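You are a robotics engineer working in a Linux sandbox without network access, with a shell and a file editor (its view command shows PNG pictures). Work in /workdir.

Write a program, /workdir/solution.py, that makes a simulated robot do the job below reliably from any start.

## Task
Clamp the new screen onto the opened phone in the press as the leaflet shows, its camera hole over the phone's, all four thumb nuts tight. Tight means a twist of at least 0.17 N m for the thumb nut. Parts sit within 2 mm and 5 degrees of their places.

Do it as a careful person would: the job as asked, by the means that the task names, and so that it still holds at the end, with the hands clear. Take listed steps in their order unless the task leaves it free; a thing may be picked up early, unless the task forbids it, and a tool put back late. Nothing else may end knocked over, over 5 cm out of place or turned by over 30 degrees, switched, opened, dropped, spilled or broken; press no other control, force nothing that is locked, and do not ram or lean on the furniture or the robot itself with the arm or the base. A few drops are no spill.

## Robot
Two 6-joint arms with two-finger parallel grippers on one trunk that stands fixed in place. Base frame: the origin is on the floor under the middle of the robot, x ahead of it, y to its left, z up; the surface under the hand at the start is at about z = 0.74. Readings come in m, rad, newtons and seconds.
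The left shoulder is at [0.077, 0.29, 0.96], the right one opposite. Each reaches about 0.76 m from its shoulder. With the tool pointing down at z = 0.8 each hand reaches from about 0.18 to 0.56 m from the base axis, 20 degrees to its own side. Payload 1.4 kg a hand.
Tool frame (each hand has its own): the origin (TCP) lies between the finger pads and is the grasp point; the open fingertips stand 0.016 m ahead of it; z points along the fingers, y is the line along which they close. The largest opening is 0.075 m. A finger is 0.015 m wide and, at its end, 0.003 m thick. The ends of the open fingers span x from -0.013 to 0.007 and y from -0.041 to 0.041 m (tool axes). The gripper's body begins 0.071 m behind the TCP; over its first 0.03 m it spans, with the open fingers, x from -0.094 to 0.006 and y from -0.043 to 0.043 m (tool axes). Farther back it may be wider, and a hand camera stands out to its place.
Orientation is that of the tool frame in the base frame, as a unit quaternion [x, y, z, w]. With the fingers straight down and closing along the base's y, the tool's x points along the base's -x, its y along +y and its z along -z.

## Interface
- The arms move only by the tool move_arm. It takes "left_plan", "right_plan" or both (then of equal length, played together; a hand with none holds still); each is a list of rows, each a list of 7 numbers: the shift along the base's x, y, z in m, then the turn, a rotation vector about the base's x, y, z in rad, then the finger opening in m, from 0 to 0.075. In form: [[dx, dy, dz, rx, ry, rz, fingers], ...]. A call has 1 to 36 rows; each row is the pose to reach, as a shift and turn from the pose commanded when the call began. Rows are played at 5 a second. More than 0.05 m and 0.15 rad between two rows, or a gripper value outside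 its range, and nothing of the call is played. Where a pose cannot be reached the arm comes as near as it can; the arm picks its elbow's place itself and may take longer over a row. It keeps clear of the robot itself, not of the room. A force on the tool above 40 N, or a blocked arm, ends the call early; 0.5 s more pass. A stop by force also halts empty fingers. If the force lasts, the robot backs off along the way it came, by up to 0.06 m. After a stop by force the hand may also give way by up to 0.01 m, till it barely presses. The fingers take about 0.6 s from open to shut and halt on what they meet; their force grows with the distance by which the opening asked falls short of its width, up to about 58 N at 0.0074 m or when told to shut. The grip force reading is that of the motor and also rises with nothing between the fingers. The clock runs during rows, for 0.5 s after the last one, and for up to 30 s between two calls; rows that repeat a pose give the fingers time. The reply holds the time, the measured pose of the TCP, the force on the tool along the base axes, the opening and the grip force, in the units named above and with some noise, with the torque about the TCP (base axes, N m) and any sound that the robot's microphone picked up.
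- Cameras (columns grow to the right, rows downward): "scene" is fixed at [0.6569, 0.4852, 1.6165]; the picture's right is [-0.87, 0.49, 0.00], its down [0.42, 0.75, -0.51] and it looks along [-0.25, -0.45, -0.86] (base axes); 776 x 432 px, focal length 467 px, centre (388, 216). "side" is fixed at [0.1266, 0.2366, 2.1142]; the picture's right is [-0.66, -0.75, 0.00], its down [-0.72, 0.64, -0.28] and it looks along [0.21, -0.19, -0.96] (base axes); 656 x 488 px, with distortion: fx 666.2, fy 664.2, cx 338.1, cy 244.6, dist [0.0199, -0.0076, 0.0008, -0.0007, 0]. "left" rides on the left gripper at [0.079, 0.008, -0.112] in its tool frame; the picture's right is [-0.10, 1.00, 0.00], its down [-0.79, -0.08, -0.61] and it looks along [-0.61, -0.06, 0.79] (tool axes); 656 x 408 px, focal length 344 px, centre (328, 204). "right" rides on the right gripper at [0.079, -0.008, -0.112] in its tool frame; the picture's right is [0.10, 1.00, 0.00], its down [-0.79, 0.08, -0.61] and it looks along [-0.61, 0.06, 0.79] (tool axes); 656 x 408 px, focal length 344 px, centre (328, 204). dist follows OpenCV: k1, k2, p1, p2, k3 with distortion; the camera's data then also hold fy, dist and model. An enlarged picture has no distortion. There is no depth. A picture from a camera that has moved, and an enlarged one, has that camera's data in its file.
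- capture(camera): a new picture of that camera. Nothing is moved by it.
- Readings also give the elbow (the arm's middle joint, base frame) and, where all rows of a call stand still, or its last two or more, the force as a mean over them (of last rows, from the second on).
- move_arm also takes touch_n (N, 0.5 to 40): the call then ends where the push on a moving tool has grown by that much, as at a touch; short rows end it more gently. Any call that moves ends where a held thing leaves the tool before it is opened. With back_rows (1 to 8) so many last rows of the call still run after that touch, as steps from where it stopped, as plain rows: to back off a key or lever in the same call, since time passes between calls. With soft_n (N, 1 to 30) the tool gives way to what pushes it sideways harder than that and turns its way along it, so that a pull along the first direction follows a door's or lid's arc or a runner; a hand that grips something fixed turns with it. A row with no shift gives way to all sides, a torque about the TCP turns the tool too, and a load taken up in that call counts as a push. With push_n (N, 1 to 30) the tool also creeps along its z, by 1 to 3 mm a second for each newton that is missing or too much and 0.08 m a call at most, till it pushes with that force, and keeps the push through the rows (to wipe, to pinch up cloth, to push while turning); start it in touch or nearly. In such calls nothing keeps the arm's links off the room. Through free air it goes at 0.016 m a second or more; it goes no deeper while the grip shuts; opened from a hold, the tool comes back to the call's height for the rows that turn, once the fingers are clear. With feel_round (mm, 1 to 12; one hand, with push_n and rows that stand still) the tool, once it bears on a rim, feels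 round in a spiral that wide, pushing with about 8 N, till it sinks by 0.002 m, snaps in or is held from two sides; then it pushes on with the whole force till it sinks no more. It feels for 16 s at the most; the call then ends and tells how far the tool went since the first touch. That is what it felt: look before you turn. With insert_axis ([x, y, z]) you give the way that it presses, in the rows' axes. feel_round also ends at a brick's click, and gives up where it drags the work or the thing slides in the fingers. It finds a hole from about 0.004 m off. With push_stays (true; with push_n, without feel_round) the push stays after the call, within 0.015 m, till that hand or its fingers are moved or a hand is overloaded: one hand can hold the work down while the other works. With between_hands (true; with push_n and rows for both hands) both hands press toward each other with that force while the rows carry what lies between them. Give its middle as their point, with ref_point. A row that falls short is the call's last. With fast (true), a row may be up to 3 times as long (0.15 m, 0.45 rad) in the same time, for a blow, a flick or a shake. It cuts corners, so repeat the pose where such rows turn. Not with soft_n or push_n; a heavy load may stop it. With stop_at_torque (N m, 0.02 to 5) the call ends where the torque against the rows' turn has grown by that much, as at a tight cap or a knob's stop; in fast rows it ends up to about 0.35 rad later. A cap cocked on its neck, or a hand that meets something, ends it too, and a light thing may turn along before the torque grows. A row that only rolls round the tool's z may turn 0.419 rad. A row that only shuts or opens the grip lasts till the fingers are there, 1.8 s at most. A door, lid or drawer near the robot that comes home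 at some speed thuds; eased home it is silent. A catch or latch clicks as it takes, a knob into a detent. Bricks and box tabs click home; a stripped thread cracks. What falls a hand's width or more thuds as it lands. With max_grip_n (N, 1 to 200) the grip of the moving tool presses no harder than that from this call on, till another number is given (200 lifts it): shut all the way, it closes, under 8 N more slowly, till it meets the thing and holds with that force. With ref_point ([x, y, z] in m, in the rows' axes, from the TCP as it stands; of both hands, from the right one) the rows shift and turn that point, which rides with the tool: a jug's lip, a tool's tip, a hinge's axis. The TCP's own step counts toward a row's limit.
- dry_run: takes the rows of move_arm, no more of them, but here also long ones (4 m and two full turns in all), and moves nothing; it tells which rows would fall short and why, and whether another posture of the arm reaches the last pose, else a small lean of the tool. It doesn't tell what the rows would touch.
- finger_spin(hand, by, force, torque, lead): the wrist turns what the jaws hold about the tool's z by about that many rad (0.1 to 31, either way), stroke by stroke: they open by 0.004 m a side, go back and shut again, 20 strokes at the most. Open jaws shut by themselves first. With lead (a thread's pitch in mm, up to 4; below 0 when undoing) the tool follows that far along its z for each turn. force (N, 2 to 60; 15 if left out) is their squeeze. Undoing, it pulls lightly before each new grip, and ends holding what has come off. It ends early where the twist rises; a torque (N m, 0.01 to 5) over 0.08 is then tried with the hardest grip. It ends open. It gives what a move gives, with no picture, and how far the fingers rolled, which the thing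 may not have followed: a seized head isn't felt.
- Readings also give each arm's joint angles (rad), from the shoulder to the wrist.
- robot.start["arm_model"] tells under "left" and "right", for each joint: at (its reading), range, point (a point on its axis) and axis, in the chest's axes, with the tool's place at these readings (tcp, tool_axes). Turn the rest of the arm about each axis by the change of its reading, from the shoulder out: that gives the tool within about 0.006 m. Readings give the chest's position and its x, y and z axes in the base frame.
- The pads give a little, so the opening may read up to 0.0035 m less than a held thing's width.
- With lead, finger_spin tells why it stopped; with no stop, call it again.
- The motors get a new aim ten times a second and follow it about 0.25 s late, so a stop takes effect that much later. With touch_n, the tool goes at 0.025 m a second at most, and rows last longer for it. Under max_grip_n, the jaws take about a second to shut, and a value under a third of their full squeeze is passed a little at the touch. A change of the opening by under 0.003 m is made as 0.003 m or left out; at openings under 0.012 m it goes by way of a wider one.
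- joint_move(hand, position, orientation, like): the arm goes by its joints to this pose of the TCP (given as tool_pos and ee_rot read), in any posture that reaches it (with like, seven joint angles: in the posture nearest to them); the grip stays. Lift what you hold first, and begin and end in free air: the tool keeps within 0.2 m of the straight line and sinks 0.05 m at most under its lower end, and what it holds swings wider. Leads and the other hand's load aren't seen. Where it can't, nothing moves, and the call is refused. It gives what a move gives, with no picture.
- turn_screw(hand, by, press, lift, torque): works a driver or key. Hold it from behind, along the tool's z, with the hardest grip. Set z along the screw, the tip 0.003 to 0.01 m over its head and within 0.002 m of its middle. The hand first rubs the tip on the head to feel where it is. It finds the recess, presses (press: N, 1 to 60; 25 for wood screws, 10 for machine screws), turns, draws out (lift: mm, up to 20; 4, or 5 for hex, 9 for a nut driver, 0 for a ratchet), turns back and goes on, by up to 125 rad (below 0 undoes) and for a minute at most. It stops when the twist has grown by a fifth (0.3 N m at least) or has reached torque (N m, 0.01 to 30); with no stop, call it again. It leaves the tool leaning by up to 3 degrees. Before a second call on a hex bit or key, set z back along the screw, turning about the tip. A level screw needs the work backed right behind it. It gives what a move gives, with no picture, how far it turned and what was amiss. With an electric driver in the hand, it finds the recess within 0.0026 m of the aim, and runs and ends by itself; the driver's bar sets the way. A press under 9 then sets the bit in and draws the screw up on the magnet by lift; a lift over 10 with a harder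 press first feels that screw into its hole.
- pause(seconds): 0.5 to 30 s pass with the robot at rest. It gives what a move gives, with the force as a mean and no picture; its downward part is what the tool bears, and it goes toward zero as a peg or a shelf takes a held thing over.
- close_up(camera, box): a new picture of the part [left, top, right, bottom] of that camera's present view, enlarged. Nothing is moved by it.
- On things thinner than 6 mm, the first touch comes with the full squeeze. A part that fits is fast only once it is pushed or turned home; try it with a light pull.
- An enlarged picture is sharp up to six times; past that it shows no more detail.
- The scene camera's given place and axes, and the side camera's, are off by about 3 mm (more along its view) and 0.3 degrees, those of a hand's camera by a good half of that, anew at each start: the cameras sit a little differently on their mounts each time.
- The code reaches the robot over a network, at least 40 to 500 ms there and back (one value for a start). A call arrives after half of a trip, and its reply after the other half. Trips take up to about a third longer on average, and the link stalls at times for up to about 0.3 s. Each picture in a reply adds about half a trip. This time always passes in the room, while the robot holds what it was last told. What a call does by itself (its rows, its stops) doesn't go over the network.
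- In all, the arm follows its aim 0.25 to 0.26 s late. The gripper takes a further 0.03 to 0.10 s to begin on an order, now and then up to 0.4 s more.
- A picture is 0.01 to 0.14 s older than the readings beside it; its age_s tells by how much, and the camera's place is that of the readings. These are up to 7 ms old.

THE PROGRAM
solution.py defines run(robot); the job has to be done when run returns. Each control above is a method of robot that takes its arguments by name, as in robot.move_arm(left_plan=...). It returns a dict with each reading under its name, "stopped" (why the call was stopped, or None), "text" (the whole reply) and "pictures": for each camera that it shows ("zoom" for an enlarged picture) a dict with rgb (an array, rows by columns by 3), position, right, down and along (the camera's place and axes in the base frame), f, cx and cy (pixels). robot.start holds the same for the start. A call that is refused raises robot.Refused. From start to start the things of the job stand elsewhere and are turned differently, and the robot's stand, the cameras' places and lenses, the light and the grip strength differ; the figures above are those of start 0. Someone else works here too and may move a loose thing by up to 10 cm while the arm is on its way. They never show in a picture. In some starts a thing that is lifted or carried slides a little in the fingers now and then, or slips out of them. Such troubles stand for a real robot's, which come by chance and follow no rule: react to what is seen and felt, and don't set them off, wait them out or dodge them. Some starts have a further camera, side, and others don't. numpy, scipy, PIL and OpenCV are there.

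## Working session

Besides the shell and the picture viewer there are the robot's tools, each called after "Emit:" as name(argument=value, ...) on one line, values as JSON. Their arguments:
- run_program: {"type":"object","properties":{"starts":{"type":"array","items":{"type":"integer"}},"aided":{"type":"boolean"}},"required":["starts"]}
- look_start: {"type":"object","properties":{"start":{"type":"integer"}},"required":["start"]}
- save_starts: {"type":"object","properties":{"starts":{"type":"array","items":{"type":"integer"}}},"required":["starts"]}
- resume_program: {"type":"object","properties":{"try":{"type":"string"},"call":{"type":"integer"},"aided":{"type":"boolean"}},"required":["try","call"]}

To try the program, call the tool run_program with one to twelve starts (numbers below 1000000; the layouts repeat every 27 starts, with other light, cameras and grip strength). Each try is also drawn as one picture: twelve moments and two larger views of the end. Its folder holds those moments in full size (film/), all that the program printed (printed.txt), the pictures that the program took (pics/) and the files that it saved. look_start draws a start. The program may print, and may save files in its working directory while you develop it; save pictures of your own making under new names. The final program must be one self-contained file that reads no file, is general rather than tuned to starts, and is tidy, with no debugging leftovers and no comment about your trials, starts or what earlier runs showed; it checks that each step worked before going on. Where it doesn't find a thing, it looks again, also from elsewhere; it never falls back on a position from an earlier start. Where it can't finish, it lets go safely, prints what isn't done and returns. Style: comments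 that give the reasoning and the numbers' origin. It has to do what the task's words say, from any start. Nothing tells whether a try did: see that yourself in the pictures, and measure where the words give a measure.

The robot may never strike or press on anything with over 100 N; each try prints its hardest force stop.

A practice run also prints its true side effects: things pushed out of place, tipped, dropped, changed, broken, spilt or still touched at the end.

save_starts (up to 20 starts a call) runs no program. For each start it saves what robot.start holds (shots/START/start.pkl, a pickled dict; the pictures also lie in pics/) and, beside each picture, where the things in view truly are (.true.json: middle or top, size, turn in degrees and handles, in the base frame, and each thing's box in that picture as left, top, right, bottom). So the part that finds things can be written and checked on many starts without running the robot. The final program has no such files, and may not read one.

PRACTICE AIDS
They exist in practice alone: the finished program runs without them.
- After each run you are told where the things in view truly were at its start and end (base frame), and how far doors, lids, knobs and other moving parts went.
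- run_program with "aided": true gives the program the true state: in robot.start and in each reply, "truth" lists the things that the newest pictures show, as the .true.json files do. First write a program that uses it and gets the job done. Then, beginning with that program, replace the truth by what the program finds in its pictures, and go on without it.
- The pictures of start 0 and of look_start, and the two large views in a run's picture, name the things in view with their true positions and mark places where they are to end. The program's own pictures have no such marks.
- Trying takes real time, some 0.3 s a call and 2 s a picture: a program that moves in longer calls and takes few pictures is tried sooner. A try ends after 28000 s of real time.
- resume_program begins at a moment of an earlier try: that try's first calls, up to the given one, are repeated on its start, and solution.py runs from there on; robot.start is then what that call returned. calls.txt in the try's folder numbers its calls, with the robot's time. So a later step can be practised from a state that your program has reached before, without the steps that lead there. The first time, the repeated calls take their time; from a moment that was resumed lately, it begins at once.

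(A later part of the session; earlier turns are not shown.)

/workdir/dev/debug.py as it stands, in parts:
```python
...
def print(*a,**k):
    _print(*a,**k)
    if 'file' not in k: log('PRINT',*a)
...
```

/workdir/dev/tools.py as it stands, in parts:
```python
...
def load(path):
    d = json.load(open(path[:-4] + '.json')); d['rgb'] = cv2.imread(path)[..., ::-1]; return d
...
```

```bash
cd /workdir; head -50 runs/043_start55/log.txt | cut -c1-260; echo; head -70 runs/043_start54/log.txt | cut -c1-260
```

```text
[  17|  9|  10s] find scene bed 0.06/0.14s 0.13/0.22s 0.00/0.00s 0.03/0.11s
[  23| 13|  10s] find scene parts tray 0.18/0.35s 0.14/0.32s 0.18/0.33s 0.15/0.31s
[  29| 17|  10s] find scene phone tray 0.16/0.32s 0.20/0.37s 0.16/0.33s 0.20/0.36s
[  35| 21|  10s] find scene screen 0.30/0.45p 0.30/0.46p 0.34/0.53p 0.27/0.45p
[  44| 25|  10s] find scene phone 0.18/0.36f 0.19/0.39f 0.18/0.36f 0.22/0.36f
[  50| 29|  10s] find scene pad 0.06/0.13f 0.14/0.21f 0.13/0.21f 0.07/0.15f
[  56| 33|  10s] find scene plate 0.78/1.02f 0.84/0.98p 0.41/0.60f 0.39/0.61f (475.6 -342.2 -0.1)y52.2 t0.3
[  64| 39|  10s] find scene nut 0.90/1.53s 0.25/0.38s 0.30/0.48s 0.31/0.50s 0.43/0.70s 0.23/0.34s (415.9 -175.0 0.1)y0.3 t0.0
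[  64| 39|  10s] scout ['bed', 'parts tray', 'phone tray', 'screen', 'phone', 'pad', 'nut']
[  69| 42|  37s] look l  all 0.23/0.11 surp (0.0 0.0 0.0)(0.0 0.0 0.0) err (0.0 0.0 0.0)(0.0 0.0 0.0) nut:0.23  2.7s
[  76| 47|  37s] find left bed 0.54/0.96s 0.11/0.29s 0.37/0.60s 0.32/0.49s
[  82| 51|  37s] find left parts tray 0.88/1.38s (0.84/1.30s) 0.90/1.40s (0.82/1.28s) 0.53/0.86s 0.54/0.88s (497.7 -252.1 0.0)y179.6 t0.0
[  88| 55|  37s] find left phone tray 0.78/1.24s (0.53/0.86s) 0.85/1.34s (0.89/1.42s) 0.78/1.24s (0.54/0.87s) 0.22/0.34s (536.3 162.4 0.0)y174.4 t0.1
[  90| 56|  37s] find left screen 0.99/1.78p (0.55/0.88p) (481.5 202.4 11.3)y66.7 t0.4
[  93| 57|  37s] find left phone 0.99/1.90f (530.9 117.3 3.7)y-5.6 t0.6
[  99| 61|  37s] find left pad 0.10/0.24f 0.41/0.75f 0.00/0.00f 0.00/0.00f
[ 104| 66|  37s] find left nut 0.84/1.17s 0.66/1.02s 0.46/0.71s 0.57/0.90s 0.38/0.61s (474.5 124.4 4.0)y-0.1 t0.0
[ 113| 71|  37s] find scene bed 0.17/0.30s 0.10/0.18s 0.06/0.11s 0.00/0.00s
[ 120| 75|  37s] find scene pad 0.00/0.06f 0.14/0.23f 0.04/0.07f 0.03/0.12f
[ 126| 80|  37s] find scene nut 0.31/0.50s 0.22/0.38s 0.18/0.30s 0.21/0.30s 0.27/0.49s
[ 126| 80|  37s] scout ['bed', 'pad', 'nut']
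[ 135| 84|  69s] look r  all 0.73/0.41 surp (6.7 3.0 0.3)(0.8 -0.6 -0.1) err (6.7 3.0 0.3)(0.8 -0.6 -0.1) plate:0.04 nut:0.84 parts:0.92  2.2s
[ 142| 89|  69s] find right bed 0.67/1.07s 0.15/0.31s 0.38/0.62s 0.12/0.26s
[ 148| 93|  69s] find right pad 0.16/0.33f 0.02/0.12f 0.14/0.17p 0.02/0.07f
[ 150| 95|  69s] find right nut 0.92/1.65s 0.92/1.66s (414.3 -227.9 4.0)y0.0 t0.0 (414.0 -332.5 4.0)y0.0 t0.0
[ 158|100|  69s] find scene bed 0.80/1.38s 0.34/0.52s 0.13/0.28s 0.08/0.20s (513.4 -59.5 0.0)y-0.1 t0.0
[ 159|101|  69s] find scene pad 0.98/1.71f (516.3 -329.0 3.8)y-0.3 t0.1
[ 159|101|  69s] stock plate (475.6 -342.2 -0.1)y52.2 t0.3 nut (417.4 -174.7 0.1)y0.3 t0.0 screen (481.5 202.4 11.3)y66.7 t0.4 phone (530.9 117.3 3.7)y-5.6 t0.6 nut (474.5 124.4 4.0)y-0.1 t0.0 nut (414.3 -227.9 4.0)y0.0 t0.0 nut (414.0 -332.5 4.0)y0.0 t0.0 pad
[ 159|101|  69s] STEP sighting in the left hand
[ 161|102|  69s] calibrate left (3.3 -1.6 -2.5)(0.1 0.0 0.0)
[ 173|106|  90s] look l  all 0.90/0.66 surp (3.7 5.6 -6.0)(1.8 0.9 -0.9) err (3.7 5.6 -6.0)(1.8 0.9 -0.9) nut:0.28 parts:0.50 phone:0.90 scree:0.78 phone:0.97 nut:0.50 nut:0.19 bed:0.96 pad:0.81  3.5s
[ 178|109|  94s] look l  all 0.85/0.64 surp (0.5 0.6 -0.6)(-0.3 0.1 -0.0) err (4.2 6.1 -6.4)(1.4 1.1 -0.9) parts:0.40 phone:0.89 phone:0.77 bed:0.91  2.7s
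[ 178|109|  94s] DUMP sighting_in_the_left_hand
[ 178|109|  94s] STEP sighting in the right hand
[ 180|110|  94s] calibrate right (-1.9 0.5 4.3)(-0.0 0.0 0.0)
[ 194|114| 108s] look r  all 0.94/0.70 surp (-3.3 -0.5 -1.1)(-0.5 -0.1 -0.7) err (1.7 1.9 -1.0)(0.3 -1.0 -0.5) parts:0.48 phone:0.91 scree:0.85 phone:0.97 nut:0.59 bed:0.98 pad:0.69  3.0s
[ 199|117| 111s] look r  all 0.91/0.66 surp (0.7 -0.9 0.3)(-0.1 0.0 -0.0) err (2.2 0.8 -0.6)(0.1 -0.9 -0.6) parts:0.25 phone:0.92 phone:0.96 bed:0.96  2.7s
[ 199|117| 111s] DUMP sighting_in_the_right_hand
[ 199|117| 111s] STEP laying in the pad
[ 200|117| 111s] TROUBLE
[ 200|117| 111s] PRINT Trouble in laying in the pad: no arm can bring the pad to its place.
[ 220|126| 123s] find scene bed 0.00/0.00s 0.02/0.09s 0.05/0.13s 0.08/0.16s
[ 227|130| 123s] find scene parts tray 0.19/0.38s 0.19/0.35s 0.20/0.39s 0.20/0.38s
[ 233|134| 123s] find scene phone tray 0.22/0.41s 0.22/0.41s 0.20/0.38s 0.20/0.36s
[ 240|138| 123s] find scene screen 0.36/0.58p 0.40/0.62p 0.33/0.51p 0.27/0.43p
[ 248|142| 123s] find scene phone 0.20/0.38f 0.22/0.39f 0.28/0.45f 0.21/0.30p
[ 255|146| 123s] find scene pad 0.13/0.22f 0.05/0.13f 0.13/0.20f 0.13/0.22f
[ 261|150| 123s] find scene plate 0.90/1.08f 0.87/1.02p 0.37/0.58f 0.55/0.69p (482.0 -346.9 1.1)y46.6 t1.0
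[ 269|156| 123s] find scene nut 0.90/1.53s 0.40/0.59s 0.36/0.56s 0.29/0.43s 0.35/0.55s 0.29/0.51s (415.8 -175.3 0.1)y-0.0 t0.0
[ 269|156| 123s] stock plate (482.0 -346.9 1.1)y46.6 t1.0 nut (415.8 -175.3 0.1)y-0.0 t0.0 screen (481.4 202.2 11.1)y66.4 t0.3 phone (529.8 114.1 2.8)y-6.5 t0.6 nut (474.5 124.4 4.0)y-0.1 t0.0 nut (414.3 -227.9 4.0)y0.0 t0.0 nut (414.0 -332.5 4.0)y0.0 t0.0 pad

[  15|  9|   9s] find scene bed 0.86/1.47s 0.00/0.00s 0.27/0.42s 0.00/0.00s (511.1 92.6 0.0)y0.1 t0.0
[  20| 13|   9s] find scene parts tray 0.98/1.39s (0.75/1.10s) 0.98/1.39s (0.75/1.10s) 0.75/1.21s 0.75/1.21s (498.2 -116.4 -0.1)y174.7 t0.0
[  25| 17|   9s] find scene phone tray 0.97/1.49s (0.75/1.24s) 0.75/1.09s (0.98/1.37s) 0.75/1.03s 0.97/1.53s (0.75/1.23s) (530.8 297.8 -0.0)y-174.0 t0.0
[  28| 18|   9s] find scene screen 0.99/1.77p (0.30/0.58f) (530.5 261.6 12.2)y-85.0 t0.3
[  30| 19|   9s] find scene phone 0.99/1.80f (535.8 252.6 4.2)y5.9 t0.3
[  31| 20|   9s] find scene pad 0.98/1.61f (516.9 -189.7 3.4)y174.7 t0.2
[  33| 21|   9s] find scene plate 0.98/1.76f (527.0 -81.7 4.2)y174.7 t0.1
[  38| 25|   9s] find scene nut 0.94/1.69s 0.95/1.69s 0.95/1.68s 0.94/1.68s (417.6 -134.1 4.0)y-0.5 t0.0 (427.3 -30.8 4.0)y-0.5 t0.0 (422.5 -82.5 4.0)y-0.3 t0.0 (412.9 -185.7 3.9)y-0.5 t0.0
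[  38| 25|   9s] stock screen (530.5 261.6 12.2)y-85.0 t0.3 phone (535.8 252.6 4.2)y5.9 t0.3 pad (516.9 -189.7 3.4)y174.7 t0.2 plate (527.0 -81.7 4.2)y174.7 t0.1 nut (417.6 -134.1 4.0)y-0.5 t0.0 nut (427.3 -30.8 4.0)y-0.5 t0.0 nut (422.5 -82.5 4.0)y-0.3 t0.0 n
[  38| 25|   9s] STEP sighting in the left hand
[  39| 26|   9s] calibrate left (2.5 0.3 -3.4)(0.2 0.0 -0.1)
[  47| 29|  21s] look l  all 0.99/0.80 surp (0.2 2.3 -1.2)(0.1 -0.7 0.9) err (0.2 2.3 -1.2)(0.1 -0.7 0.9) bed:0.97 parts:0.90 phone:0.90 scree:0.98 phone:0.97 pad:0.69 plate:0.95 nut:0.33 nut:0.43  3.1s
[  50| 32|  24s] look l  all 0.98/0.71 surp (0.2 0.4 0.3)(0.1 0.2 0.1) err (0.4 2.7 -0.9)(0.3 -0.5 0.9) bed:0.97 parts:0.92 phone:0.90 scree:0.96 phone:0.82 plate:0.80  2.0s
[  50| 32|  24s] DUMP sighting_in_the_left_hand
[  50| 32|  24s] STEP sighting in the right hand
[  51| 33|  24s] calibrate right (-0.6 0.1 1.5)(-0.1 0.0 0.1)
[  64| 37|  37s] look r  all 0.99/0.79 surp (4.4 -8.0 -9.4)(-4.6 1.2 2.3) err (4.4 -8.0 -9.4)(-4.6 1.2 2.3) bed:0.98 parts:0.89 phone:0.92 scree:0.97 phone:0.96 pad:0.64 plate:0.94  3.0s
[  67| 40|  40s] look r  all 0.95/0.74 surp (-0.9 0.2 -1.3)(0.2 0.3 0.2) err (3.5 -7.6 -10.5)(-4.3 1.5 2.5) bed:0.88 parts:0.89 phone:0.91 scree:0.97 phone:0.95  2.2s
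[  67| 40|  40s] DUMP sighting_in_the_right_hand
[  67| 40|  40s] STEP laying in the pad
[  69| 40|  40s] plan pad r lean 36 along   0 hd   -5 c 0.0 o72 -> (0.51 0.09    0) c 0.5 o72
[  75| 43|  46s] look r  all 0.96/0.73 surp (-1.7 4.9 0.3)(0.8 1.0 0.5) err (1.7 -2.0 -6.1)(-2.9 2.3 2.5) bed:0.81 parts:0.94 *pad:0.95 plate:0.95 nut:0.56  2.3s
[  78| 46|  49s] look r  all 0.99/0.72 surp (-1.0 1.5 -0.5)(0.4 0.4 -0.0) err (1.0 -1.5 -6.8)(-2.5 2.5 2.5) parts:0.95 *pad:0.98 plate:0.96  2.0s
[  83| 50|  52s] look r  all 0.99/0.67 surp (-0.3 -0.4 -0.2)(-0.0 -0.0 0.0) err (0.7 -2.0 -6.9)(-2.6 2.6 2.5) parts:0.95 *pad:0.98 plate:0.95  2.1s
[  83| 50|  52s]   over (0.4 -1.5 -0.8)(-0.2 0.1 -0.3)
[  96| 55|  59s]   closed (57.5) (0.8 0.3 -0.4)(0.0 -0.2 -0.0) [ 0.5 -0.7  2.8]
[ 102| 58|  62s] look r  all 0.97/0.75 surp (0.1 -0.6 0.0)(0.0 0.1 -0.1) err (0.9 -2.5 -6.9)(-2.6 2.6 2.4) parts:0.93 plate:0.94 LOAD 0.98/0.61 (1.5 -0.1 0.1)(-0.2 0.4 -0.1) 2.9s
[ 102| 58|  62s]   grip (1.0 0.1 0.9)(-0.1 -0.4 -0.2)
[ 116| 62|  73s] TROUBLE
[ 116| 62|  73s] PRINT Trouble in laying in the pad: dropped on purpose.
[ 125| 66|  81s] FELL pad from (9.8 4.6 89.0) to [('(13.9 -26.6 41.0)', 7.0, 'tilt', 56, [0.754, 0.808])]
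[ 130| 70|  81s] find scene bed 0.64/1.06s 0.28/0.44s 0.00/0.00s 0.00/0.00s
[ 136| 74|  81s] find scene parts tray 0.96/1.31s (0.71/0.99s) 0.95/1.31s (0.72/1.02s) 0.75/1.21s 0.75/1.22s (498.3 -116.4 -0.1)y174.7 t0.1
[ 138| 75|  81s] find scene phone tray 0.97/1.51s (0.75/1.23s) (530.9 297.9 -0.0)y6.0 t0.0
[ 140| 76|  81s] find scene screen 0.99/1.77p (0.30/0.58f) (530.5 261.5 12.0)y-84.9 t0.3
[ 142| 77|  81s] find scene phone 0.99/1.81f (535.8 252.6 4.3)y5.9 t0.3
[ 152| 81|  81s] find scene pad 0.99/1.39l 0.99/1.41l 0.73/0.98l 0.74/0.98l (527.0 65.3 38.6)y6.8 t56.2
[ 154| 82|  81s] find scene plate 0.98/1.68f (527.1 -81.5 4.3)y174.7 t0.1
[ 159| 86|  81s] find scene nut 0.95/1.69s 0.95/1.68s 0.94/1.70s 0.94/1.68s (427.3 -30.9 4.0)y-0.5 t0.0 (422.5 -82.5 4.0)y-0.5 t0.0 (417.7 -134.2 4.0)y-0.5 t0.0 (412.9 -185.8 3.9)y-0.6 t0.0
[ 159| 86|  81s] stock screen (530.5 261.5 12.0)y-84.9 t0.3 phone (535.8 252.6 4.3)y5.9 t0.3 pad (527.0 65.3 38.6)y6.8 t56.2 plate (527.1 -81.5 4.3)y174.7 t0.1 nut (427.3 -30.9 4.0)y-0.5 t0.0 nut (422.5 -82.5 4.0)y-0.5 t0.0 nut (417.7 -134.2 4.0)y-0.5 t0.0 nut
[ 159| 86|  81s] STEP righting the pad
[ 159| 86|  81s] right pad (527.0 65.3 38.6)y6.8 t56.2 left tool (523.3 72.7 45.2)y-161.4 t132.9 c 0.0 o72 -> (311.1 300.0 6.1)y-80.1 t11.2 tool (311.4 302.8 16.3)y100.0 t164.0 0.0
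[ 167| 89|  97s] look l  all 0.96/0.71 surp (-0.3 1.3 0.7)(-0.0 0.1 0.2) err (-0.0 3.2 -0.1)(0.1 0.0 1.1) bed:0.86 parts:0.83 phone:0.84 scree:0.96 phone:0.92 *pad:0.96 plate:0.92  3.0s
[ 173| 93| 102s] look l  all 0.94/0.60 surp (-0.0 -0.2 0.3)(0.0 0.1 -0.2) err (0.0 2.9 0.1)(0.1 0.1 0.9) bed:0.77 parts:0.83 *pad:0.98 plate:0.94  2.9s
[ 177| 96| 104s] look l  all 0.96/0.64 surp (0.2 0.8 -0.0)(0.1 0.0 0.0) err (0.2 3.6 0.1)(0.2 0.2 0.9) bed:0.86 parts:0.82 *pad:0.98 plate:0.94  2.3s
[ 177| 96| 104s]   over (-0.0 0.1 -0.1)(-0.2 -0.1 0.3)
[ 193|104| 114s]   closed (57.5) (-2.2 10.0 2.1)(0.8 2.2 1.7) [-6.9  6.2  9. ]
[ 199|107| 117s] look l  all 0.94/0.72 surp (0.7 2.4 -0.5)(0.1 -0.1 0.4) err (0.9 6.0 -0.5)(0.3 0.0 1.3) bed:0.88 parts:0.82 plate:0.94 LOAD 0.06/0.05 (0.0 0.0 0.0)(0.0 0.0 0.0) 3.2s
[ 203|109| 118s] look l W all 0.95/0.73 surp (0.1 -0.0 -0.2)(-0.1 0.1 0.1) err (1.1 6.0 -0.6)(0.2 0.1 1.4) bed:0.88 parts:0.78 phone:0.64 scree:0.92 plate:0.93 LOAD 0.13/0.05 (0.0 0.0 0.0)(0.0 0.0 0.0) 3.6s
[ 203|109| 118s] TROUBLE
[ 203|109| 118s] PRINT Trouble in righting the pad: the pad does not show in the fingers.
[ 217|113| 126s]    reply: None ["left hand out of reach, approached as far as the arm can: row 6 (row 6: the arm would meet the robot's body; short by 0.011 m and 0.0 rad)"]
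[ 222|116| 128s] look l  all 0.93/0.61 surp (-0.9 1.0 -0.6)(-0.1 -0.5 -0.2) err (-0.8 3.9 -0.5)(-0.0 -0.5 0.7) bed:0.84 parts:0.86 plate:0.92 nut:0.83 nut:0.67 LOAD 0.11/0.07 (0.0 0.0 0.0)(0.0 0.0 0.0) 3.1s
[ 224|117| 130s]    reply: None ["left hand out of reach, approached as far as the arm can: row 1 (row 1: the arm would meet the robot's body; short by 0.01 m and 0.0 rad)"]
[ 225|118| 130s] TROUBLE
[ 225|118| 130s] PRINT Trouble in righting the pad: it found no way there; nothing moved.
[ 228|120| 132s]    reply: None ["left hand out of reach, approached as far as the arm can: row 1 (row 1: the arm would meet the robot's body; short by 0.015 m and 0.0 rad)"]
[ 228|121| 132s] TROUBLE
[ 228|121| 132s] PRINT Trouble in righting the pad: it found no way there; nothing moved.
[ 232|123| 134s]    reply: None ["left hand out of reach, approached as far as the arm can: row 1 (row 1: the arm would meet the robot's body; short by 0.015 m and 0.0 rad)"]
[ 233|124| 134s] TROUBLE
[ 233|124| 134s] PRINT Trouble in righting the pad: it found no way there; nothing moved.
[ 236|126| 136s]    reply: None ["left hand out of reach, approached as far as the arm can: row 1 (row 1: the arm would meet the robot's body; short by 0.015 m and 0.0 rad)"]
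[ 236|127| 136s] TROUBLE
[ 236|127| 136s] PRINT Trouble in righting the pad: it found no way there; nothing moved.
[ 240|129| 138s]    reply: None ["left hand out of reach, approached as far as the arm can: row 1 (row 1: the arm would meet the robot's body; short by 0.015 m and 0.0 rad)"]
[ 240|130| 138s] TROUBLE
[ 240|130| 138s] PRINT Trouble in righting the pad: it found no way there; nothing moved.
[ 243|132| 140s]    reply: None ["left hand out of reach, approached as far as the arm can: row 1 (row 1: the arm would meet the robot's body; short by 0.015 m and 0.0 rad)"]
[ 243|133| 140s] TROUBLE
```

```bash
cd /workdir; ls runs/043_start55 | head; ls runs/043_start55/pics | head -8; python3 -c "
import cv2,glob,numpy as np
f=sorted(glob.glob('runs/043_start55/pics/*scene.png'))
print(f)
a=[cv2.imread(x) for x in f[:4]]
cv2.imwrite('dev/m.png',np.vstack([np.hstack(a[:2]),np.hstack(a[2:4])]))"
```

```text
calls.txt
film
film.png
log.txt
looks.pkl
pics
printed.txt
solution.py
state_109.pkl
state_117.pkl
000_left.json
000_left.png
000_right.json
000_right.png
000_scene.json
000_scene.png
000_side.json
000_side.png
['runs/043_start55/pics/000_scene.png', 'runs/043_start55/pics/006_scene.png', 'runs/043_start55/pics/076_scene.png', 'runs/043_start55/pics/109_scene.png', 'runs/043_start55/pics/142_scene.png', 'runs/043_start55/pics/182_scene.png', 'runs/043_start55/pics/221_scene.png', 'runs/043_start55/pics/260_scene.png', 'runs/043_start55/pics/299_scene.png', 'runs/043_start55/pics/338_scene.png', 'runs/043_start55/pics/376_scene.png', 'runs/043_start55/pics/414_scene.png', 'runs/043_start55/pics/452_scene.png', 'runs/043_start55/pics/490_scene.png', 'runs/043_start55/pics/528_scene.png']
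```

View /workdir/dev/m.png

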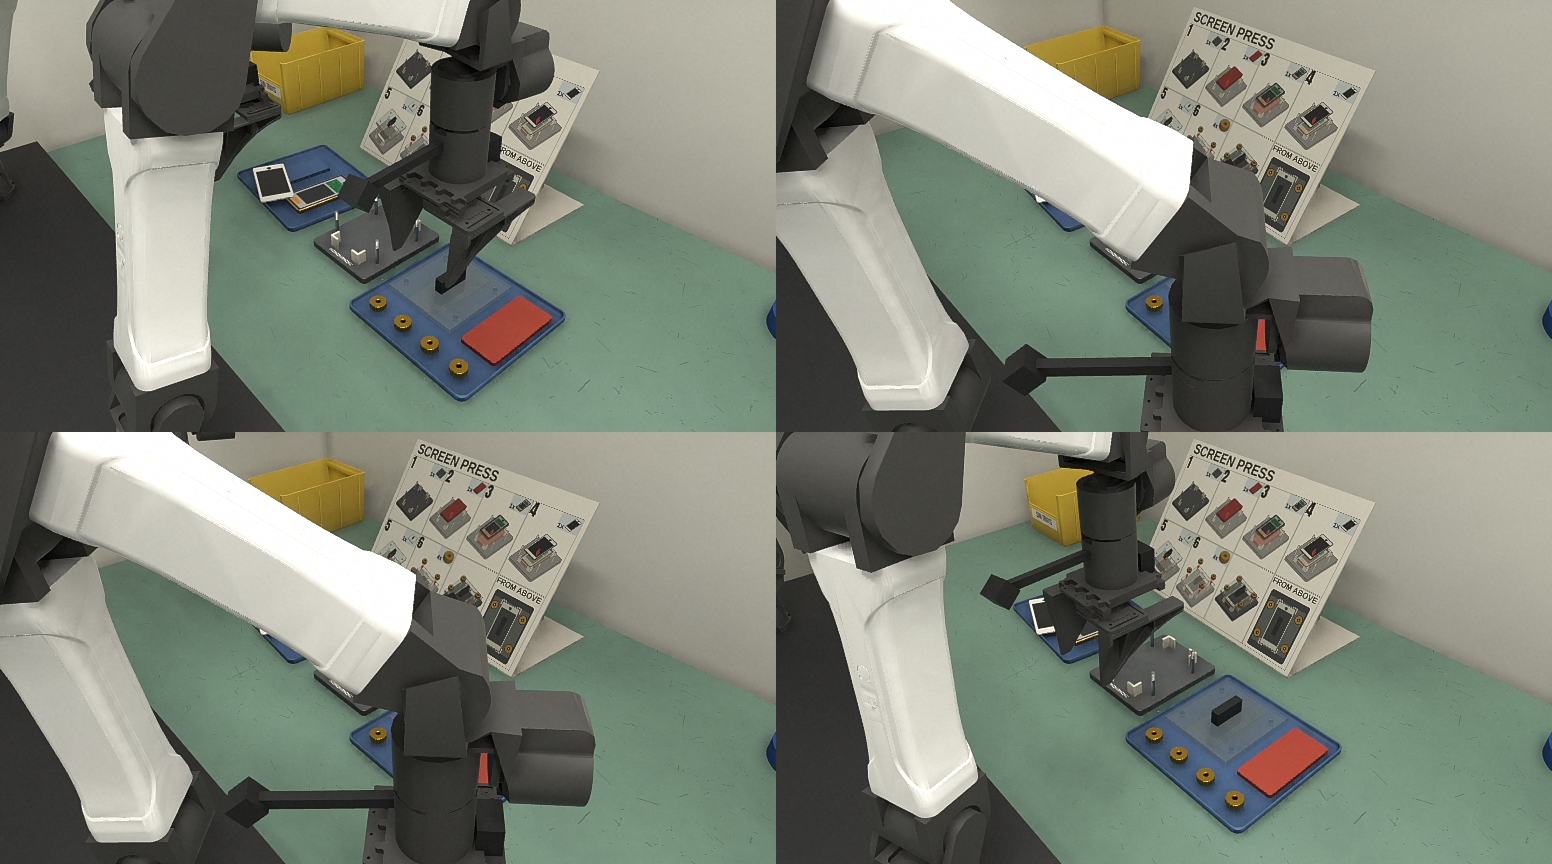

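```bash
cd /workdir; python3 -c "
import json,glob,re
seen={}
for f in glob.glob('runs/*/pics/000_scene.json')+glob.glob('shots/*/pics/000_scene.json'):
    m=re.search(r'start(\d+)/',f) or re.search(r'shots/(\d+)/',f); s=int(m.group(1)); d=json.load(open(f))
    side=f.replace('scene','side')
    import os
    sd=json.load(open(side))['position'] if os.path.exists(side) else None
    seen[s]=(d['position'],d['along'],d['f'],sd)
for s in sorted(seen): 
    p,a,f,sd=seen[s]; print(s,s%27,[round(x,2) for x in p],[round(x,2) for x in a],round(f),sd and [round(x,2) for x in sd])
"; sed -n 1,200p runs/043_start56/log.txt | cut -c1-250 | grep -v "^.*look" | head -60
```

```text
0 0 [0.66, 0.49, 1.62] [-0.25, -0.45, -0.86] 467 [0.13, 0.24, 2.11]
1 1 [0.7, 0.37, 1.6] [-0.34, -0.43, -0.84] 461 [0.06, 0.17, 2.04]
2 2 [0.46, -0.8, 1.34] [-0.08, 0.81, -0.59] 492 [0.24, 0.09, 1.77]
3 3 [0.23, -0.78, 1.32] [0.25, 0.77, -0.58] 594 [0.66, 0.1, 1.71]
4 4 [0.3, -0.63, 1.62] [0.13, 0.61, -0.78] 594 [0.33, 0.25, 2.12]
5 5 [0.85, 0.48, 1.54] [-0.4, -0.49, -0.78] 474 [0.35, 0.1, 1.76]
6 6 [0.31, -0.84, 1.45] [0.21, 0.78, -0.59] 594 [0.64, -0.16, 1.82]
7 7 [0.31, 0.42, 1.59] [0.14, -0.53, -0.84] 471 [0.63, -0.13, 1.71]
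8 8 [0.15, -0.53, 1.65] [0.3, 0.46, -0.84] 402 [0.27, 0.18, 1.78]
9 9 [0.25, 0.51, 1.56] [0.36, -0.52, -0.77] 498 [0.71, 0.05, 1.73]
10 10 [0.75, -0.7, 1.44] [-0.37, 0.6, -0.71] 465 [0.27, 0.08, 1.71]
11 11 [0.28, -0.73, 1.38] [0.21, 0.77, -0.61] 508 [0.32, 0.15, 1.72]
12 12 [0.26, -0.62, 1.43] [0.28, 0.72, -0.64] 530 [0.26, 0.21, 1.73]
13 13 [0.34, -0.62, 1.67] [0.2, 0.61, -0.77] 578 [0.27, 0.05, 1.85]
14 14 [0.3, 0.46, 1.6] [0.28, -0.49, -0.83] 451 [0.1, -0.01, 2.06]
15 15 [0.47, -0.68, 1.36] [-0.08, 0.78, -0.61] 498 [0.12, 0.12, 2.07]
16 16 [0.56, -0.75, 1.32] [-0.2, 0.79, -0.58] 494 [-0.92, -1.97, 2.19]
17 17 [0.17, -0.58, 1.65] [0.32, 0.55, -0.77] 594 [0.21, 0.12, 1.77]
18 18 [0.34, 0.39, 1.58] [0.17, -0.59, -0.79] 486 [0.21, -0.35, 1.75]
19 19 [0.7, 0.58, 1.47] [-0.32, -0.64, -0.7] 528 [-0.14, -1.21, 1.74]
27 0 [0.49, -0.7, 1.58] [-0.09, 0.7, -0.71] 594 [0.36, 0.65, 1.49]
28 1 [0.76, 0.45, 1.54] [-0.39, -0.51, -0.76] 490 [0.22, 0.17, 1.76]
29 2 [0.7, -0.68, 1.92] [-0.25, 0.46, -0.85] 594 [0.11, 0.14, 1.72]
30 3 [0.49, -0.56, 1.6] [-0.1, 0.51, -0.86] 465 [0.2, 0.17, 1.69]
31 4 [0.77, 0.51, 1.51] [-0.41, -0.55, -0.73] 540 [0.1, 0.12, 1.69]
32 5 [0.85, -0.78, 1.37] [-0.38, 0.75, -0.54] 594 [0.08, -0.1, 2.14]
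33 6 [0.81, -0.49, 1.52] [-0.38, 0.47, -0.8] 487 [0.29, 0.21, 1.69]
34 7 [0.32, 0.56, 1.46] [0.14, -0.69, -0.71] 484 [0.59, 0.07, 1.71]
35 8 [0.31, -0.66, 1.33] [0.19, 0.81, -0.56] 549 [0.14, 0.26, 2.04]
36 9 [0.23, 0.51, 1.55] [0.27, -0.58, -0.77] 475 [0.64, -0.02, 1.75]
37 10 [0.67, -0.77, 1.39] [-0.29, 0.69, -0.66] 478 [0.15, 0.18, 2.03]
38 11 [0.3, -0.75, 1.36] [0.19, 0.79, -0.59] 513 [0.35, 0.05, 1.75]
39 12 [0.6, -0.74, 1.58] [-0.15, 0.69, -0.71] 566 [-0.05, -0.85, 1.1]
40 13 [0.31, -0.64, 1.66] [0.22, 0.63, -0.75] 588 [0.55, 0.11, 1.88]
41 14 [-0.04, -0.84, 1.61] [0.47, 0.63, -0.62] 594 [0.19, 0.35, 2.03]
42 15 [0.45, -0.53, 1.55] [-0.06, 0.6, -0.8] 469 [0.26, 0.12, 1.74]
43 16 [0.48, -0.71, 1.39] [-0.09, 0.76, -0.64] 485 [-0.04, -1.09, 1.18]
44 17 [0.31, 0.49, 1.56] [0.28, -0.54, -0.8] 468 [0.55, -0.06, 1.75]
45 18 [0.15, -0.66, 1.65] [0.25, 0.44, -0.86] 398 [0.47, -0.16, 1.82]
46 19 [0.28, -0.61, 1.45] [0.19, 0.69, -0.7] 567 [0.18, 0.17, 1.7]
54 0 [0.68, 0.64, 1.46] [-0.29, -0.64, -0.72] 491 [0.11, 0.28, 2.04]
55 1 [0.01, -0.65, 1.34] [0.54, 0.61, -0.58] 594 [0.22, -0.01, 1.74]
56 2 [0.77, -0.42, 1.61] [-0.39, 0.35, -0.85] 451 [0.02, 0.27, 2.04]
58 4 [0.16, -0.59, 1.67] [0.25, 0.58, -0.78] 594 [0.07, 0.03, 2.13]
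[  11|  6|   9s] find scene bed 0.98/1.64s (507.9 -63.1 0.0)y0.1 t0.0
[  17| 10|   9s] find scene parts tray 0.97/1.43s (0.71/1.07s) 0.97/1.42s (0.71/1.08s) 0.67/0.99s 0.68/0.97s (508.3 -273.0 -0.0)y-0.0 t0.0
[  22| 14|   9s] find scene phone tray 0.95/1.40s (0.68/1.06s) 0.71/1.01s 0.71/1.08s 0.66/0.91s (452.5 167.4 -0.0)y174.5 t0.1
[  24| 15|   9s] find scene screen 0.99/1.85p (0.30/0.59f) (511.3 225.0 10.6)y-114.7 t0.3
[  27| 16|   9s] find scene phone 0.99/1.90f (448.0 120.6 4.1)y-5.6 t0.2
[  32| 20|   9s] find scene pad 0.98/1.45f 0.98/1.50f 0.64/0.87f 0.28/0.45f (533.5 -344.8 3.8)y0.2 t0.3
[  33| 21|   9s] find scene plate 0.97/1.69f (533.4 -237.0 4.2)y0.2 t0.2
[  38| 25|   9s] find scene nut 0.95/1.65s 0.95/1.68s 0.95/1.65s 0.95/1.63s (429.3 -247.2 4.0)y-0.1 t0.0 (429.1 -195.2 4.0)y0.1 t0.0 (429.4 -299.2 4.0)y0.3 t0.0 (429.5 -351.2 4.0)y-0.2 t0.0
[  38| 25|   9s] stock screen (511.3 225.0 10.6)y-114.7 t0.3 phone (448.0 120.6 4.1)y-5.6 t0.2 pad (533.5 -344.8 3.8)y0.2 t0.3 plate (533.4 -237.0 4.2)y0.2 t0.2 nut (429.3 -247.2 4.0)y-0.1 t0.0 nut (429.1 -195.2 4.0)y0.1 t0.0 nut (429.4 -299.2 4.0)y0
[  38| 25|   9s] STEP sighting in the left hand
[  39| 26|   9s] calibrate left (1.1 0.1 -1.7)(-0.0 0.0 0.0)
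[  51| 32|  27s] DUMP sighting_in_the_left_hand
[  51| 32|  27s] STEP sighting in the right hand
[  53| 33|  27s] calibrate right (-0.6 -1.8 1.6)(0.0 0.0 -0.0)
[  69| 40|  42s] DUMP sighting_in_the_right_hand
[  69| 40|  42s] STEP laying in the pad
[  70| 40|  42s] plan pad r lean 20 along   0 hd    0 c 0.2 o68 -> (0.51 -0.06    0) c 0.1 o72
[  86| 50|  55s]   over (-0.1 0.0 -0.5)(-0.1 0.3 -0.1)
[  97| 55|  61s]   closed (57.2) (-1.0 0.1 0.2)(-0.1 0.1 0.0) [ 0.  -0.3  4.3]
[ 103| 58|  64s]   grip (-0.7 0.2 0.8)(-0.1 -0.0 -0.0)
[ 116| 62|  74s] TROUBLE
[ 116| 62|  74s] PRINT Trouble in laying in the pad: dropped on purpose.
[ 123| 66|  80s] FELL pad from (39.7 -154.4 86.2) to [('(32.1 -207.9 20.0)', 0.0, 'tilt', 0, [0.756, 0.764])]
[ 125| 67|  80s] find scene bed 0.99/1.65s (507.9 -63.2 0.0)y0.1 t0.0
[ 131| 71|  80s] find scene parts tray 0.97/1.42s (0.72/1.05s) 0.97/1.43s (0.72/1.05s) 0.68/1.04s 0.67/0.96s (508.3 -272.9 -0.0)y179.9 t0.0
[ 136| 75|  80s] find scene phone tray 0.96/1.40s (0.67/1.07s) 0.71/1.06s 0.69/1.08s 0.67/0.93s (452.5 167.4 -0.0)y174.4 t0.1
[ 138| 76|  80s] find scene screen 0.99/1.84p (0.30/0.59f) (511.2 225.0 10.5)y-114.7 t0.3
[ 141| 77|  80s] find scene phone 0.99/1.90f (448.0 120.6 4.1)y-5.6 t0.2
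[ 150| 81|  80s] find scene pad 0.98/1.33p 0.98/1.39f 0.98/1.28l 0.71/0.87l (535.8 -271.9 7.1)y0.6 t2.1
[ 152| 82|  80s] find scene plate 0.97/1.57f (533.1 -236.3 3.2)y0.1 t0.4
[ 156| 86|  80s] find scene nut 0.95/1.66s 0.95/1.68s 0.95/1.63s 0.95/1.62s (429.3 -247.2 4.0)y-0.0 t0.0 (429.1 -195.2 4.0)y0.1 t0.0 (429.4 -299.1 4.0)y0.3 t0.0 (429.5 -351.1 4.0)y-0.2 t0.0
[ 156| 86|  80s] stock screen (511.2 225.0 10.5)y-114.7 t0.3 phone (448.0 120.6 4.1)y-5.6 t0.2 pad (535.8 -271.9 7.1)y0.6 t2.1 plate (533.1 -236.3 3.2)y0.1 t0.4 nut (429.3 -247.2 4.0)y-0.0 t0.0 nut (429.1 -195.2 4.0)y0.1 t0.0 nut (429.4 -299.1 4.0)y0
[ 156| 86|  80s] STEP laying in the pad
[ 157| 86|  80s] TROUBLE
[ 157| 86|  80s] PRINT Trouble in laying in the pad: no arm can bring the pad to its place.
[ 164| 90|  94s] find scene bed 0.98/1.66s (507.9 -63.2 0.0)y0.1 t0.0
[ 170| 94|  94s] find scene parts tray 0.97/1.43s (0.72/1.03s) 0.97/1.42s (0.72/1.08s) 0.67/0.98s 0.68/0.97s (508.3 -272.9 -0.0)y-0.1 t0.0
[ 176| 98|  94s] find scene phone tray 0.95/1.41s (0.68/1.08s) 0.71/1.05s 0.71/1.04s 0.67/0.93s (452.5 167.4 -0.0)y174.4 t0.1
[ 178| 99|  94s] find scene screen 0.99/1.85p (0.30/0.60f) (511.2 225.0 10.4)y-114.7 t0.3
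[ 180|100|  94s] find scene phone 0.99/1.90f (448.0 120.6 4.0)y-5.6 t0.2
[ 189|104|  94s] find scene pad 0.95/1.31f 0.98/1.39f 0.98/1.26l 0.72/0.89l (535.7 -271.9 7.0)y0.5 t2.1
[ 191|105|  94s] find scene plate 0.97/1.57f (533.0 -236.3 3.3)y0.1 t0.4
[ 195|109|  94s] find scene nut 0.95/1.66s 0.95/1.67s 0.95/1.63s 0.95/1.66s (429.3 -247.1 4.0)y-0.2 t0.0 (429.2 -195.2 4.0)y0.1 t0.0 (429.4 -299.1 4.0)y0.2 t0.0 (429.5 -351.1 4.0)y-0.2 t0.0
[ 195|109|  94s] stock screen (511.2 225.0 10.4)y-114.7 t0.3 phone (448.0 120.6 4.0)y-5.6 t0.2 pad (535.7 -271.9 7.0)y0.5 t2.1 plate (533.0 -236.3 3.3)y0.1 t0.4 nut (429.3 -247.1 4.0)y-0.2 t0.0 nut (429.2 -195.2 4.0)y0.1 t0.0 nut (429.4 -299.1 4.0)y0
[ 195|109|  94s] STEP laying in the pad
[ 196|109|  94s] TROUBLE
[ 196|109|  94s] PRINT Trouble in laying in the pad: no arm can bring the pad to its place.
[ 202|113| 107s] find scene bed 0.98/1.66s (507.9 -63.2 0.0)y0.1 t0.0
[ 208|117| 107s] find scene parts tray 0.97/1.46s (0.71/1.04s) 0.97/1.44s (0.72/1.07s) 0.67/0.98s 0.66/0.96s (508.2 -273.1 -0.0)y0.1 t0.0
[ 214|121| 107s] find scene phone tray 0.95/1.40s (0.67/1.06s) 0.71/1.06s 0.69/1.07s 0.67/0.92s (452.5 167.4 -0.0)y174.4 t0.1
[ 216|122| 107s] find scene screen 0.99/1.85p (0.30/0.59f) (511.3 224.9 10.7)y-114.7 t0.3
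[ 219|123| 107s] find scene phone 0.99/1.90f (448.0 120.6 4.1)y-5.6 t0.2
[ 228|127| 107s] find scene pad 0.95/1.33f 0.98/1.38f 0.98/1.29l 0.71/0.88l (535.7 -271.9 6.8)y0.5 t2.2
[ 231|128| 107s] find scene plate 0.97/1.57f (533.1 -236.4 3.5)y0.1 t0.4
[ 235|132| 107s] find scene nut 0.95/1.67s 0.95/1.69s 0.95/1.64s 0.95/1.64s (429.3 -247.2 4.0)y-0.1 t0.0 (429.1 -195.2 4.0)y0.1 t0.0 (429.4 -299.1 4.0)y0.3 t0.0 (429.5 -351.1 4.0)y-0.2 t0.0
[ 235|132| 107s] stock screen (511.3 224.9 10.7)y-114.7 t0.3 phone (448.0 120.6 4.1)y-5.6 t0.2 pad (535.7 -271.9 6.8)y0.5 t2.2 plate (533.1 -236.4 3.5)y0.1 t0.4 nut (429.3 -247.2 4.0)y-0.1 t0.0 nut (429.1 -195.2 4.0)y0.1 t0.0 nut (429.4 -299.1 4.0)y0
[ 235|132| 107s] STEP laying in the pad
[ 236|132| 107s] TROUBLE
[ 236|132| 107s] PRINT Trouble in laying in the pad: no arm can bring the pad to its place.
[ 243|136| 121s] find scene bed 0.99/1.65s (507.9 -63.2 0.0)y0.1 t0.0
```

```bash
cd /workdir; grep -n "FELL\|PRINT\|right \|plan \|closed\|reply\|stock" runs/043_start58/log.txt | cut -c1-230 | head -70
```

```text
9:[  27| 16|   8s] stock screen (437.6 249.2 13.5)y-69.0 t1.2 phone (468.7 198.6 4.2)y-2.5 t0.1 pad (519.6 -236.7 4.8)y6.5 t0.6 plate (507.7 -129.2 4.2)y6.5 t0.2 nut (399.8 -98.9 4.0)y0.7 t0.0 nut (405.6 -150.6 4.1)y0.1 t0.0 nut (
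15:[  40| 23|  25s] STEP sighting in the right hand
16:[  41| 24|  25s] calibrate right (-3.1 0.5 3.6)(-0.0 0.0 -0.0)
21:[  61| 31|  41s] plan pad r lean 32 along   0 hd    6 c 0.2 o68 -> (0.50 0.04    0) c 0.3 o72
26:[  87| 46|  61s]   closed (57.3) (0.3 -0.0 0.1)(-0.0 0.1 -0.0) [-0.4  0.3  4. ]
30:[ 107| 53|  74s] PRINT Trouble in laying in the pad: dropped on purpose.
31:[ 118| 57|  82s] FELL pad from (26.4 -69.4 86.2) to [('(36.4 -124.7 20.0)', 5.0, 'tilt', 0, [0.756, 0.764])]
40:[ 139| 71|  82s] stock screen (437.6 249.2 13.5)y-69.0 t1.2 phone (468.7 198.5 4.2)y-2.4 t0.1 pad (531.7 -77.7 16.4)y5.1 t0.1 plate (507.9 -128.5 4.2)y7.0 t0.2 nut (399.8 -98.9 4.1)y0.4 t0.0 nut (411.5 -202.3 4.1)y-0.1 t0.0 nut
42:[ 140| 71|  82s] plan pad r lean 36 along  24 hd    5 c 0.1 o72 -> (0.50 0.04    0) c 0.4 o72
47:[ 164| 83| 109s]   closed (57.4) (-1.9 -0.8 0.7)(-0.3 0.4 0.1) [-1.7 -1.2  3.1]
51:[ 182| 90| 122s] PRINT Trouble in laying in the pad: dropped on purpose.
52:[ 192| 94| 130s] FELL pad from (12.1 8.3 90.8) to [('(22.5 -20.7 35.0)', 5.0, 'tilt', 37, [0.753, 0.796])]
61:[ 220|108| 130s] stock screen (437.6 249.2 13.6)y-69.0 t1.2 phone (468.7 198.5 4.2)y-2.5 t0.1 pad (517.7 24.0 32.1)y4.8 t37.4 plate (508.7 -127.1 4.1)y8.2 t0.2 nut (399.8 -98.9 4.0)y-0.0 t0.0 nut (405.7 -150.7 4.1)y0.4 t0.0 nut
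63:[ 221|108| 130s] right pad (517.7 24.0 32.1)y4.8 t37.4 left tool (513.7 30.2 42.4)y-164.8 t144.5 c 0.0 o72 -> (302.5 300.0 4.0)y-80.0 t7.5 tool (302.5 303.4 16.2)y100.0 t160.0 0.0
68:[ 255|125| 164s]   closed (57.4) (1.2 2.8 1.6)(0.5 0.2 0.6) [-1.   2.4  6.7]
80:[ 325|153| 193s] stock screen (437.6 249.2 13.6)y-69.0 t1.2 phone (468.7 198.5 4.2)y-2.4 t0.1 pad (303.9 298.3 1.1)y100.0 t0.2 plate (508.7 -127.1 4.1)y8.2 t0.2 nut (399.9 -98.9 4.0)y0.5 t0.0 nut (405.7 -150.7 4.1)y0.4 t0.0 nut
83:[ 326|153| 193s] plan pad l lean 20 along   0 hd  -80 c 0.0 o72 -> (0.50 0.04    0) c 0.2 o72
88:[ 353|166| 219s]   closed (57.3) (0.9 0.0 0.7)(0.1 -0.1 -0.1) [-1.   0.1  2.8]
105:[ 457|211| 269s] plan screen l lean  8 along   0 hd  -69 c 0.0 o72 -> (0.30 0.18 -100) c 0.0 o72
110:[ 482|223| 287s]   closed (59.0) (1.0 0.4 -1.2)(0.0 -0.2 -0.0) [-0.9 -0.9  3.6]
121:[ 541|249| 310s] stock screen (297.9 179.4 2.7)y-100.1 t0.2 phone (468.4 198.3 4.4)y-2.4 t0.1 plate (508.7 -127.0 4.1)y8.2 t0.2 nut (399.9 -98.9 4.0)y0.2 t0.0 nut (405.7 -150.7 4.1)y0.7 t0.0 nut (411.5 -202.3 4.1)y0.3 t0.0 nut
122:[ 542|249| 310s] plan phone l lean 20 along   0 hd   -2 c 0.0 o71 -> (0.50 0.04    0) c 0.2 o71
128:[ 574|265| 339s]   closed (59.4) (-1.0 0.9 0.3)(0.1 0.3 0.0) [-0.1  0.4  4.5]
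132:[ 593|272| 352s] PRINT Trouble in laying in the phone: dropped on purpose.
133:[ 603|276| 359s] FELL phone from (-0.6 26.1 88.6) to [('(-19.6 97.3 14.0)', -10.0, 'tilt', 9, [0.744, 0.764])]
141:[ 625|286| 359s] stock screen (297.8 179.2 2.9)y-100.1 t0.2 phone (474.9 143.4 10.5)y-9.3 t8.9 plate (508.7 -127.2 4.3)y8.2 t0.2 nut (399.9 -98.9 4.0)y0.3 t0.0 nut (405.7 -150.7 4.1)y0.4 t0.0 nut (411.5 -202.4 4.1)y0.0 t0.0 nu
143:[ 626|286| 359s] plan phone l lean 20 along   0 hd   -9 c 0.0 o71 -> (0.50 0.04    0) c 0.2 o71
148:[ 656|300| 387s]   closed (59.4) (-0.2 0.6 -0.7)(0.2 -0.1 -0.0) [ 0.4 -0.1  2.9]
165:[ 738|335| 426s] plan screen l lean 20 along   0 hd -100 c 0.0 o72 -> (0.50 0.04    0) c 0.2 o72
170:[ 764|347| 445s]   closed (59.0) (0.9 -0.6 0.3)(0.1 -0.1 0.0) [ 0.  -0.6  7. ]
174:[ 787|354| 459s] PRINT Trouble in laying in the screen: dropped on purpose.
175:[ 796|358| 467s] FELL screen from (-8.7 6.7 84.9) to [('(-26.6 6.3 35.0)', -6.0, 'tilt', 2, [0.771, 0.778])]
182:[ 821|370| 467s] stock screen (467.9 52.9 33.9)y-6.1 t2.0 plate (508.7 -127.1 4.1)y8.2 t0.2 nut (399.9 -98.9 4.0)y0.4 t0.0 nut (405.7 -150.7 4.1)y0.6 t0.0 nut (411.5 -202.3 4.1)y0.1 t0.0 nut (417.4 -254.1 4.1)y0.0 t0.0
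184:[ 822|370| 467s] plan screen l lean 24 along  12 hd   -6 c 0.1 o72 -> (0.50 0.04    0) c 0.2 o72
189:[ 850|383| 493s]   closed (59.0) (-1.1 -1.5 -1.4)(-0.7 0.3 -0.5) [-0.4 -1.2  4.2]
206:[ 932|418| 529s] plan plate r lean 32 along -12 hd    8 c 0.0 o26 -> (0.50 0.04    0) c 0.3 o26
211:[ 965|432| 554s]   closed (13.8) (-0.3 -0.7 -2.0)(-0.1 -0.0 0.1) [-0.8 -1.1  1.9]
215:[ 984|439| 565s] PRINT Trouble in laying in the plate: dropped on purpose.
216:[ 993|443| 573s] FELL plate from (5.6 -12.4 88.4) to [('(14.4 -133.7 24.0)', 6.0, 'tilt', 4, [0.741, 0.786])]
222:[1007|451| 573s] stock plate (509.9 -85.0 5.4)y6.6 t4.1 nut (399.7 -97.8 4.0)y0.3 t0.0 nut (405.5 -149.4 4.1)y0.5 t0.0 nut (411.4 -201.2 4.1)y0.5 t0.0 nut (417.2 -252.9 4.1)y-0.3 t0.0
224:[1007|451| 573s] plan plate r lean 32 along -12 hd    7 c 0.0 o26 -> (0.50 0.04    0) c 0.3 o26
229:[1035|466| 598s]   closed (13.8) (0.1 0.8 -0.0)(0.0 0.1 -0.1) [0.3 0.2 0. ]
242:[1103|497| 631s] plan nut l lean 24 along   0 hd  -45 c 0.1 o36 -> (0.54 0.09  -15) c 0.2 o36
247:[1129|510| 658s]   closed (22.7) (-0.9 -0.7 -1.5)(-0.0 -0.2 -0.3) [-0.9  0.   1.9]
251:[1139|517| 669s] PRINT Trouble in setting on nut 1: dropped on purpose.
252:[1146|521| 677s] FELL nut from (-28.3 -66.8 88.6) to [('(-57.5 -148.7 11.0)', 182.0, 'tilt', 180, [0.744, 0.759])]
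257:[1160|528| 677s] stock nut (405.5 -149.6 4.1)y0.9 t0.0 nut (411.3 -201.2 4.1)y0.1 t0.0 nut (417.2 -253.0 4.1)y-0.2 t0.0 nut (438.2 -101.7 19.4)y-178.6 t178.7
259:[1163|528| 677s] right nut (438.2 -101.7 19.4)y-178.6 t178.7 right tool (433.3 -106.9 19.6)y-133.6 t136.0 c 0.0 o36 -> (302.5 -300.0 14.7)y162.4 t102.7 tool (301.8 -301.3 21.7)y-120.0 t148.0 0.0
264:[1187|543| 706s]   closed (22.6) (0.2 1.5 -0.5)(0.2 0.2 -0.2) [-0.7  1.   4.5]
278:[1285|590| 764s] find right nut 0.91/1.37t (304.2 -300.8 12.6)y-36.6 t89.6
279:[1287|591| 764s] stock nut (405.7 -149.6 4.1)y0.4 t0.0 nut (411.5 -202.2 4.1)y0.3 t0.0 nut (417.7 -253.8 4.1)y-0.1 t0.0 nut (304.2 -300.8 12.6)y-36.6 t89.6
282:[1287|591| 764s] right nut (304.2 -300.8 12.6)y-36.6 t89.6 right tool (295.6 -315.1 22.4)y-117.2 t135.9 c 0.0 o36 -> (302.5 -180.0 1.1)y100.6 t13.6 tool (303.5 -185.5 19.6)y100.0 t148.0 0.0
287:[1310|604| 785s]   closed (22.6) (-6.0 -0.5 -4.0)(-0.4 1.4 -0.3) [-1.  -0.2  0. ]
291:[1321|609| 790s] PRINT Trouble in righting the nut: the nut does not show in the fingers.
292:[1330|612| 795s]    reply: None ["right hand out of reach, approached as far as the arm can: row 8 (row 8: the arm would meet the robot's body; short by 0.003 m and 0.175 rad)"]
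294:[1338|616| 798s]    reply: None ["right hand out of reach, approached as far as the arm can: row 1 (row 1: the arm would meet the robot's body; short by 0.014 m and 0.087 rad)"]
296:[1340|618| 799s] PRINT Trouble in righting the nut: row 1 steps farther than a row can; nothing moved.
305:[1417|649| 832s] stock nut (405.7 -149.7 4.1)y0.2 t0.0 nut (411.6 -201.4 4.1)y0.3 t0.0 nut (417.4 -253.2 4.1)y-0.1 t0.0 nut (446.4 76.0 18.4)y-134.6 t48.2
308:[1417|649| 832s] PRINT Trouble in righting the nut: no hand gets at the fallen nut.
313:[1450|663| 844s] stock nut (405.8 -149.7 4.1)y0.7 t0.0 nut (411.6 -201.4 4.1)y0.4 t0.0 nut (417.4 -253.2 4.1)y-0.1 t0.0 nut (446.4 76.0 18.4)y-134.6 t48.2
316:[1450|663| 844s] PRINT Trouble in righting the nut: no hand gets at the fallen nut.
321:[1479|676| 855s] stock nut (405.8 -149.7 4.1)y0.5 t0.0 nut (411.6 -201.4 4.1)y0.3 t0.0 nut (417.4 -253.2 4.1)y0.3 t0.0 nut (446.4 76.0 18.4)y-134.6 t48.2
324:[1479|676| 855s] PRINT Trouble in righting the nut: no hand gets at the fallen nut.
329:[1509|689| 866s] stock nut (405.8 -149.7 4.1)y0.5 t0.0 nut (411.6 -201.4 4.1)y0.4 t0.0 nut (417.4 -253.2 4.1)y0.1 t0.0 nut (446.4 76.0 18.4)y-134.6 t48.2
332:[1509|689| 866s] PRINT Trouble in righting the nut: no hand gets at the fallen nut.
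337:[1537|702| 876s] stock nut (405.8 -149.7 4.1)y0.3 t0.0 nut (411.6 -201.4 4.1)y0.2 t0.0 nut (417.4 -253.2 4.1)y-0.2 t0.0 nut (446.4 76.0 18.4)y-134.6 t48.2
340:[1537|702| 876s] PRINT Trouble in righting the nut: no hand gets at the fallen nut.
345:[1566|715| 887s] stock nut (405.7 -149.7 4.1)y0.3 t0.0 nut (411.6 -201.4 4.1)y0.3 t0.0 nut (417.4 -253.2 4.1)y0.1 t0.0 nut (446.4 76.0 18.4)y-134.6 t48.2
348:[1567|715| 887s] PRINT Trouble in righting the nut: no hand gets at the fallen nut.
353:[1594|728| 898s] stock nut (405.7 -149.6 4.1)y0.2 t0.0 nut (411.6 -201.4 4.1)y0.1 t0.0 nut (417.4 -253.2 4.1)y0.1 t0.0 nut (446.4 76.0 18.4)y-134.6 t48.2
```

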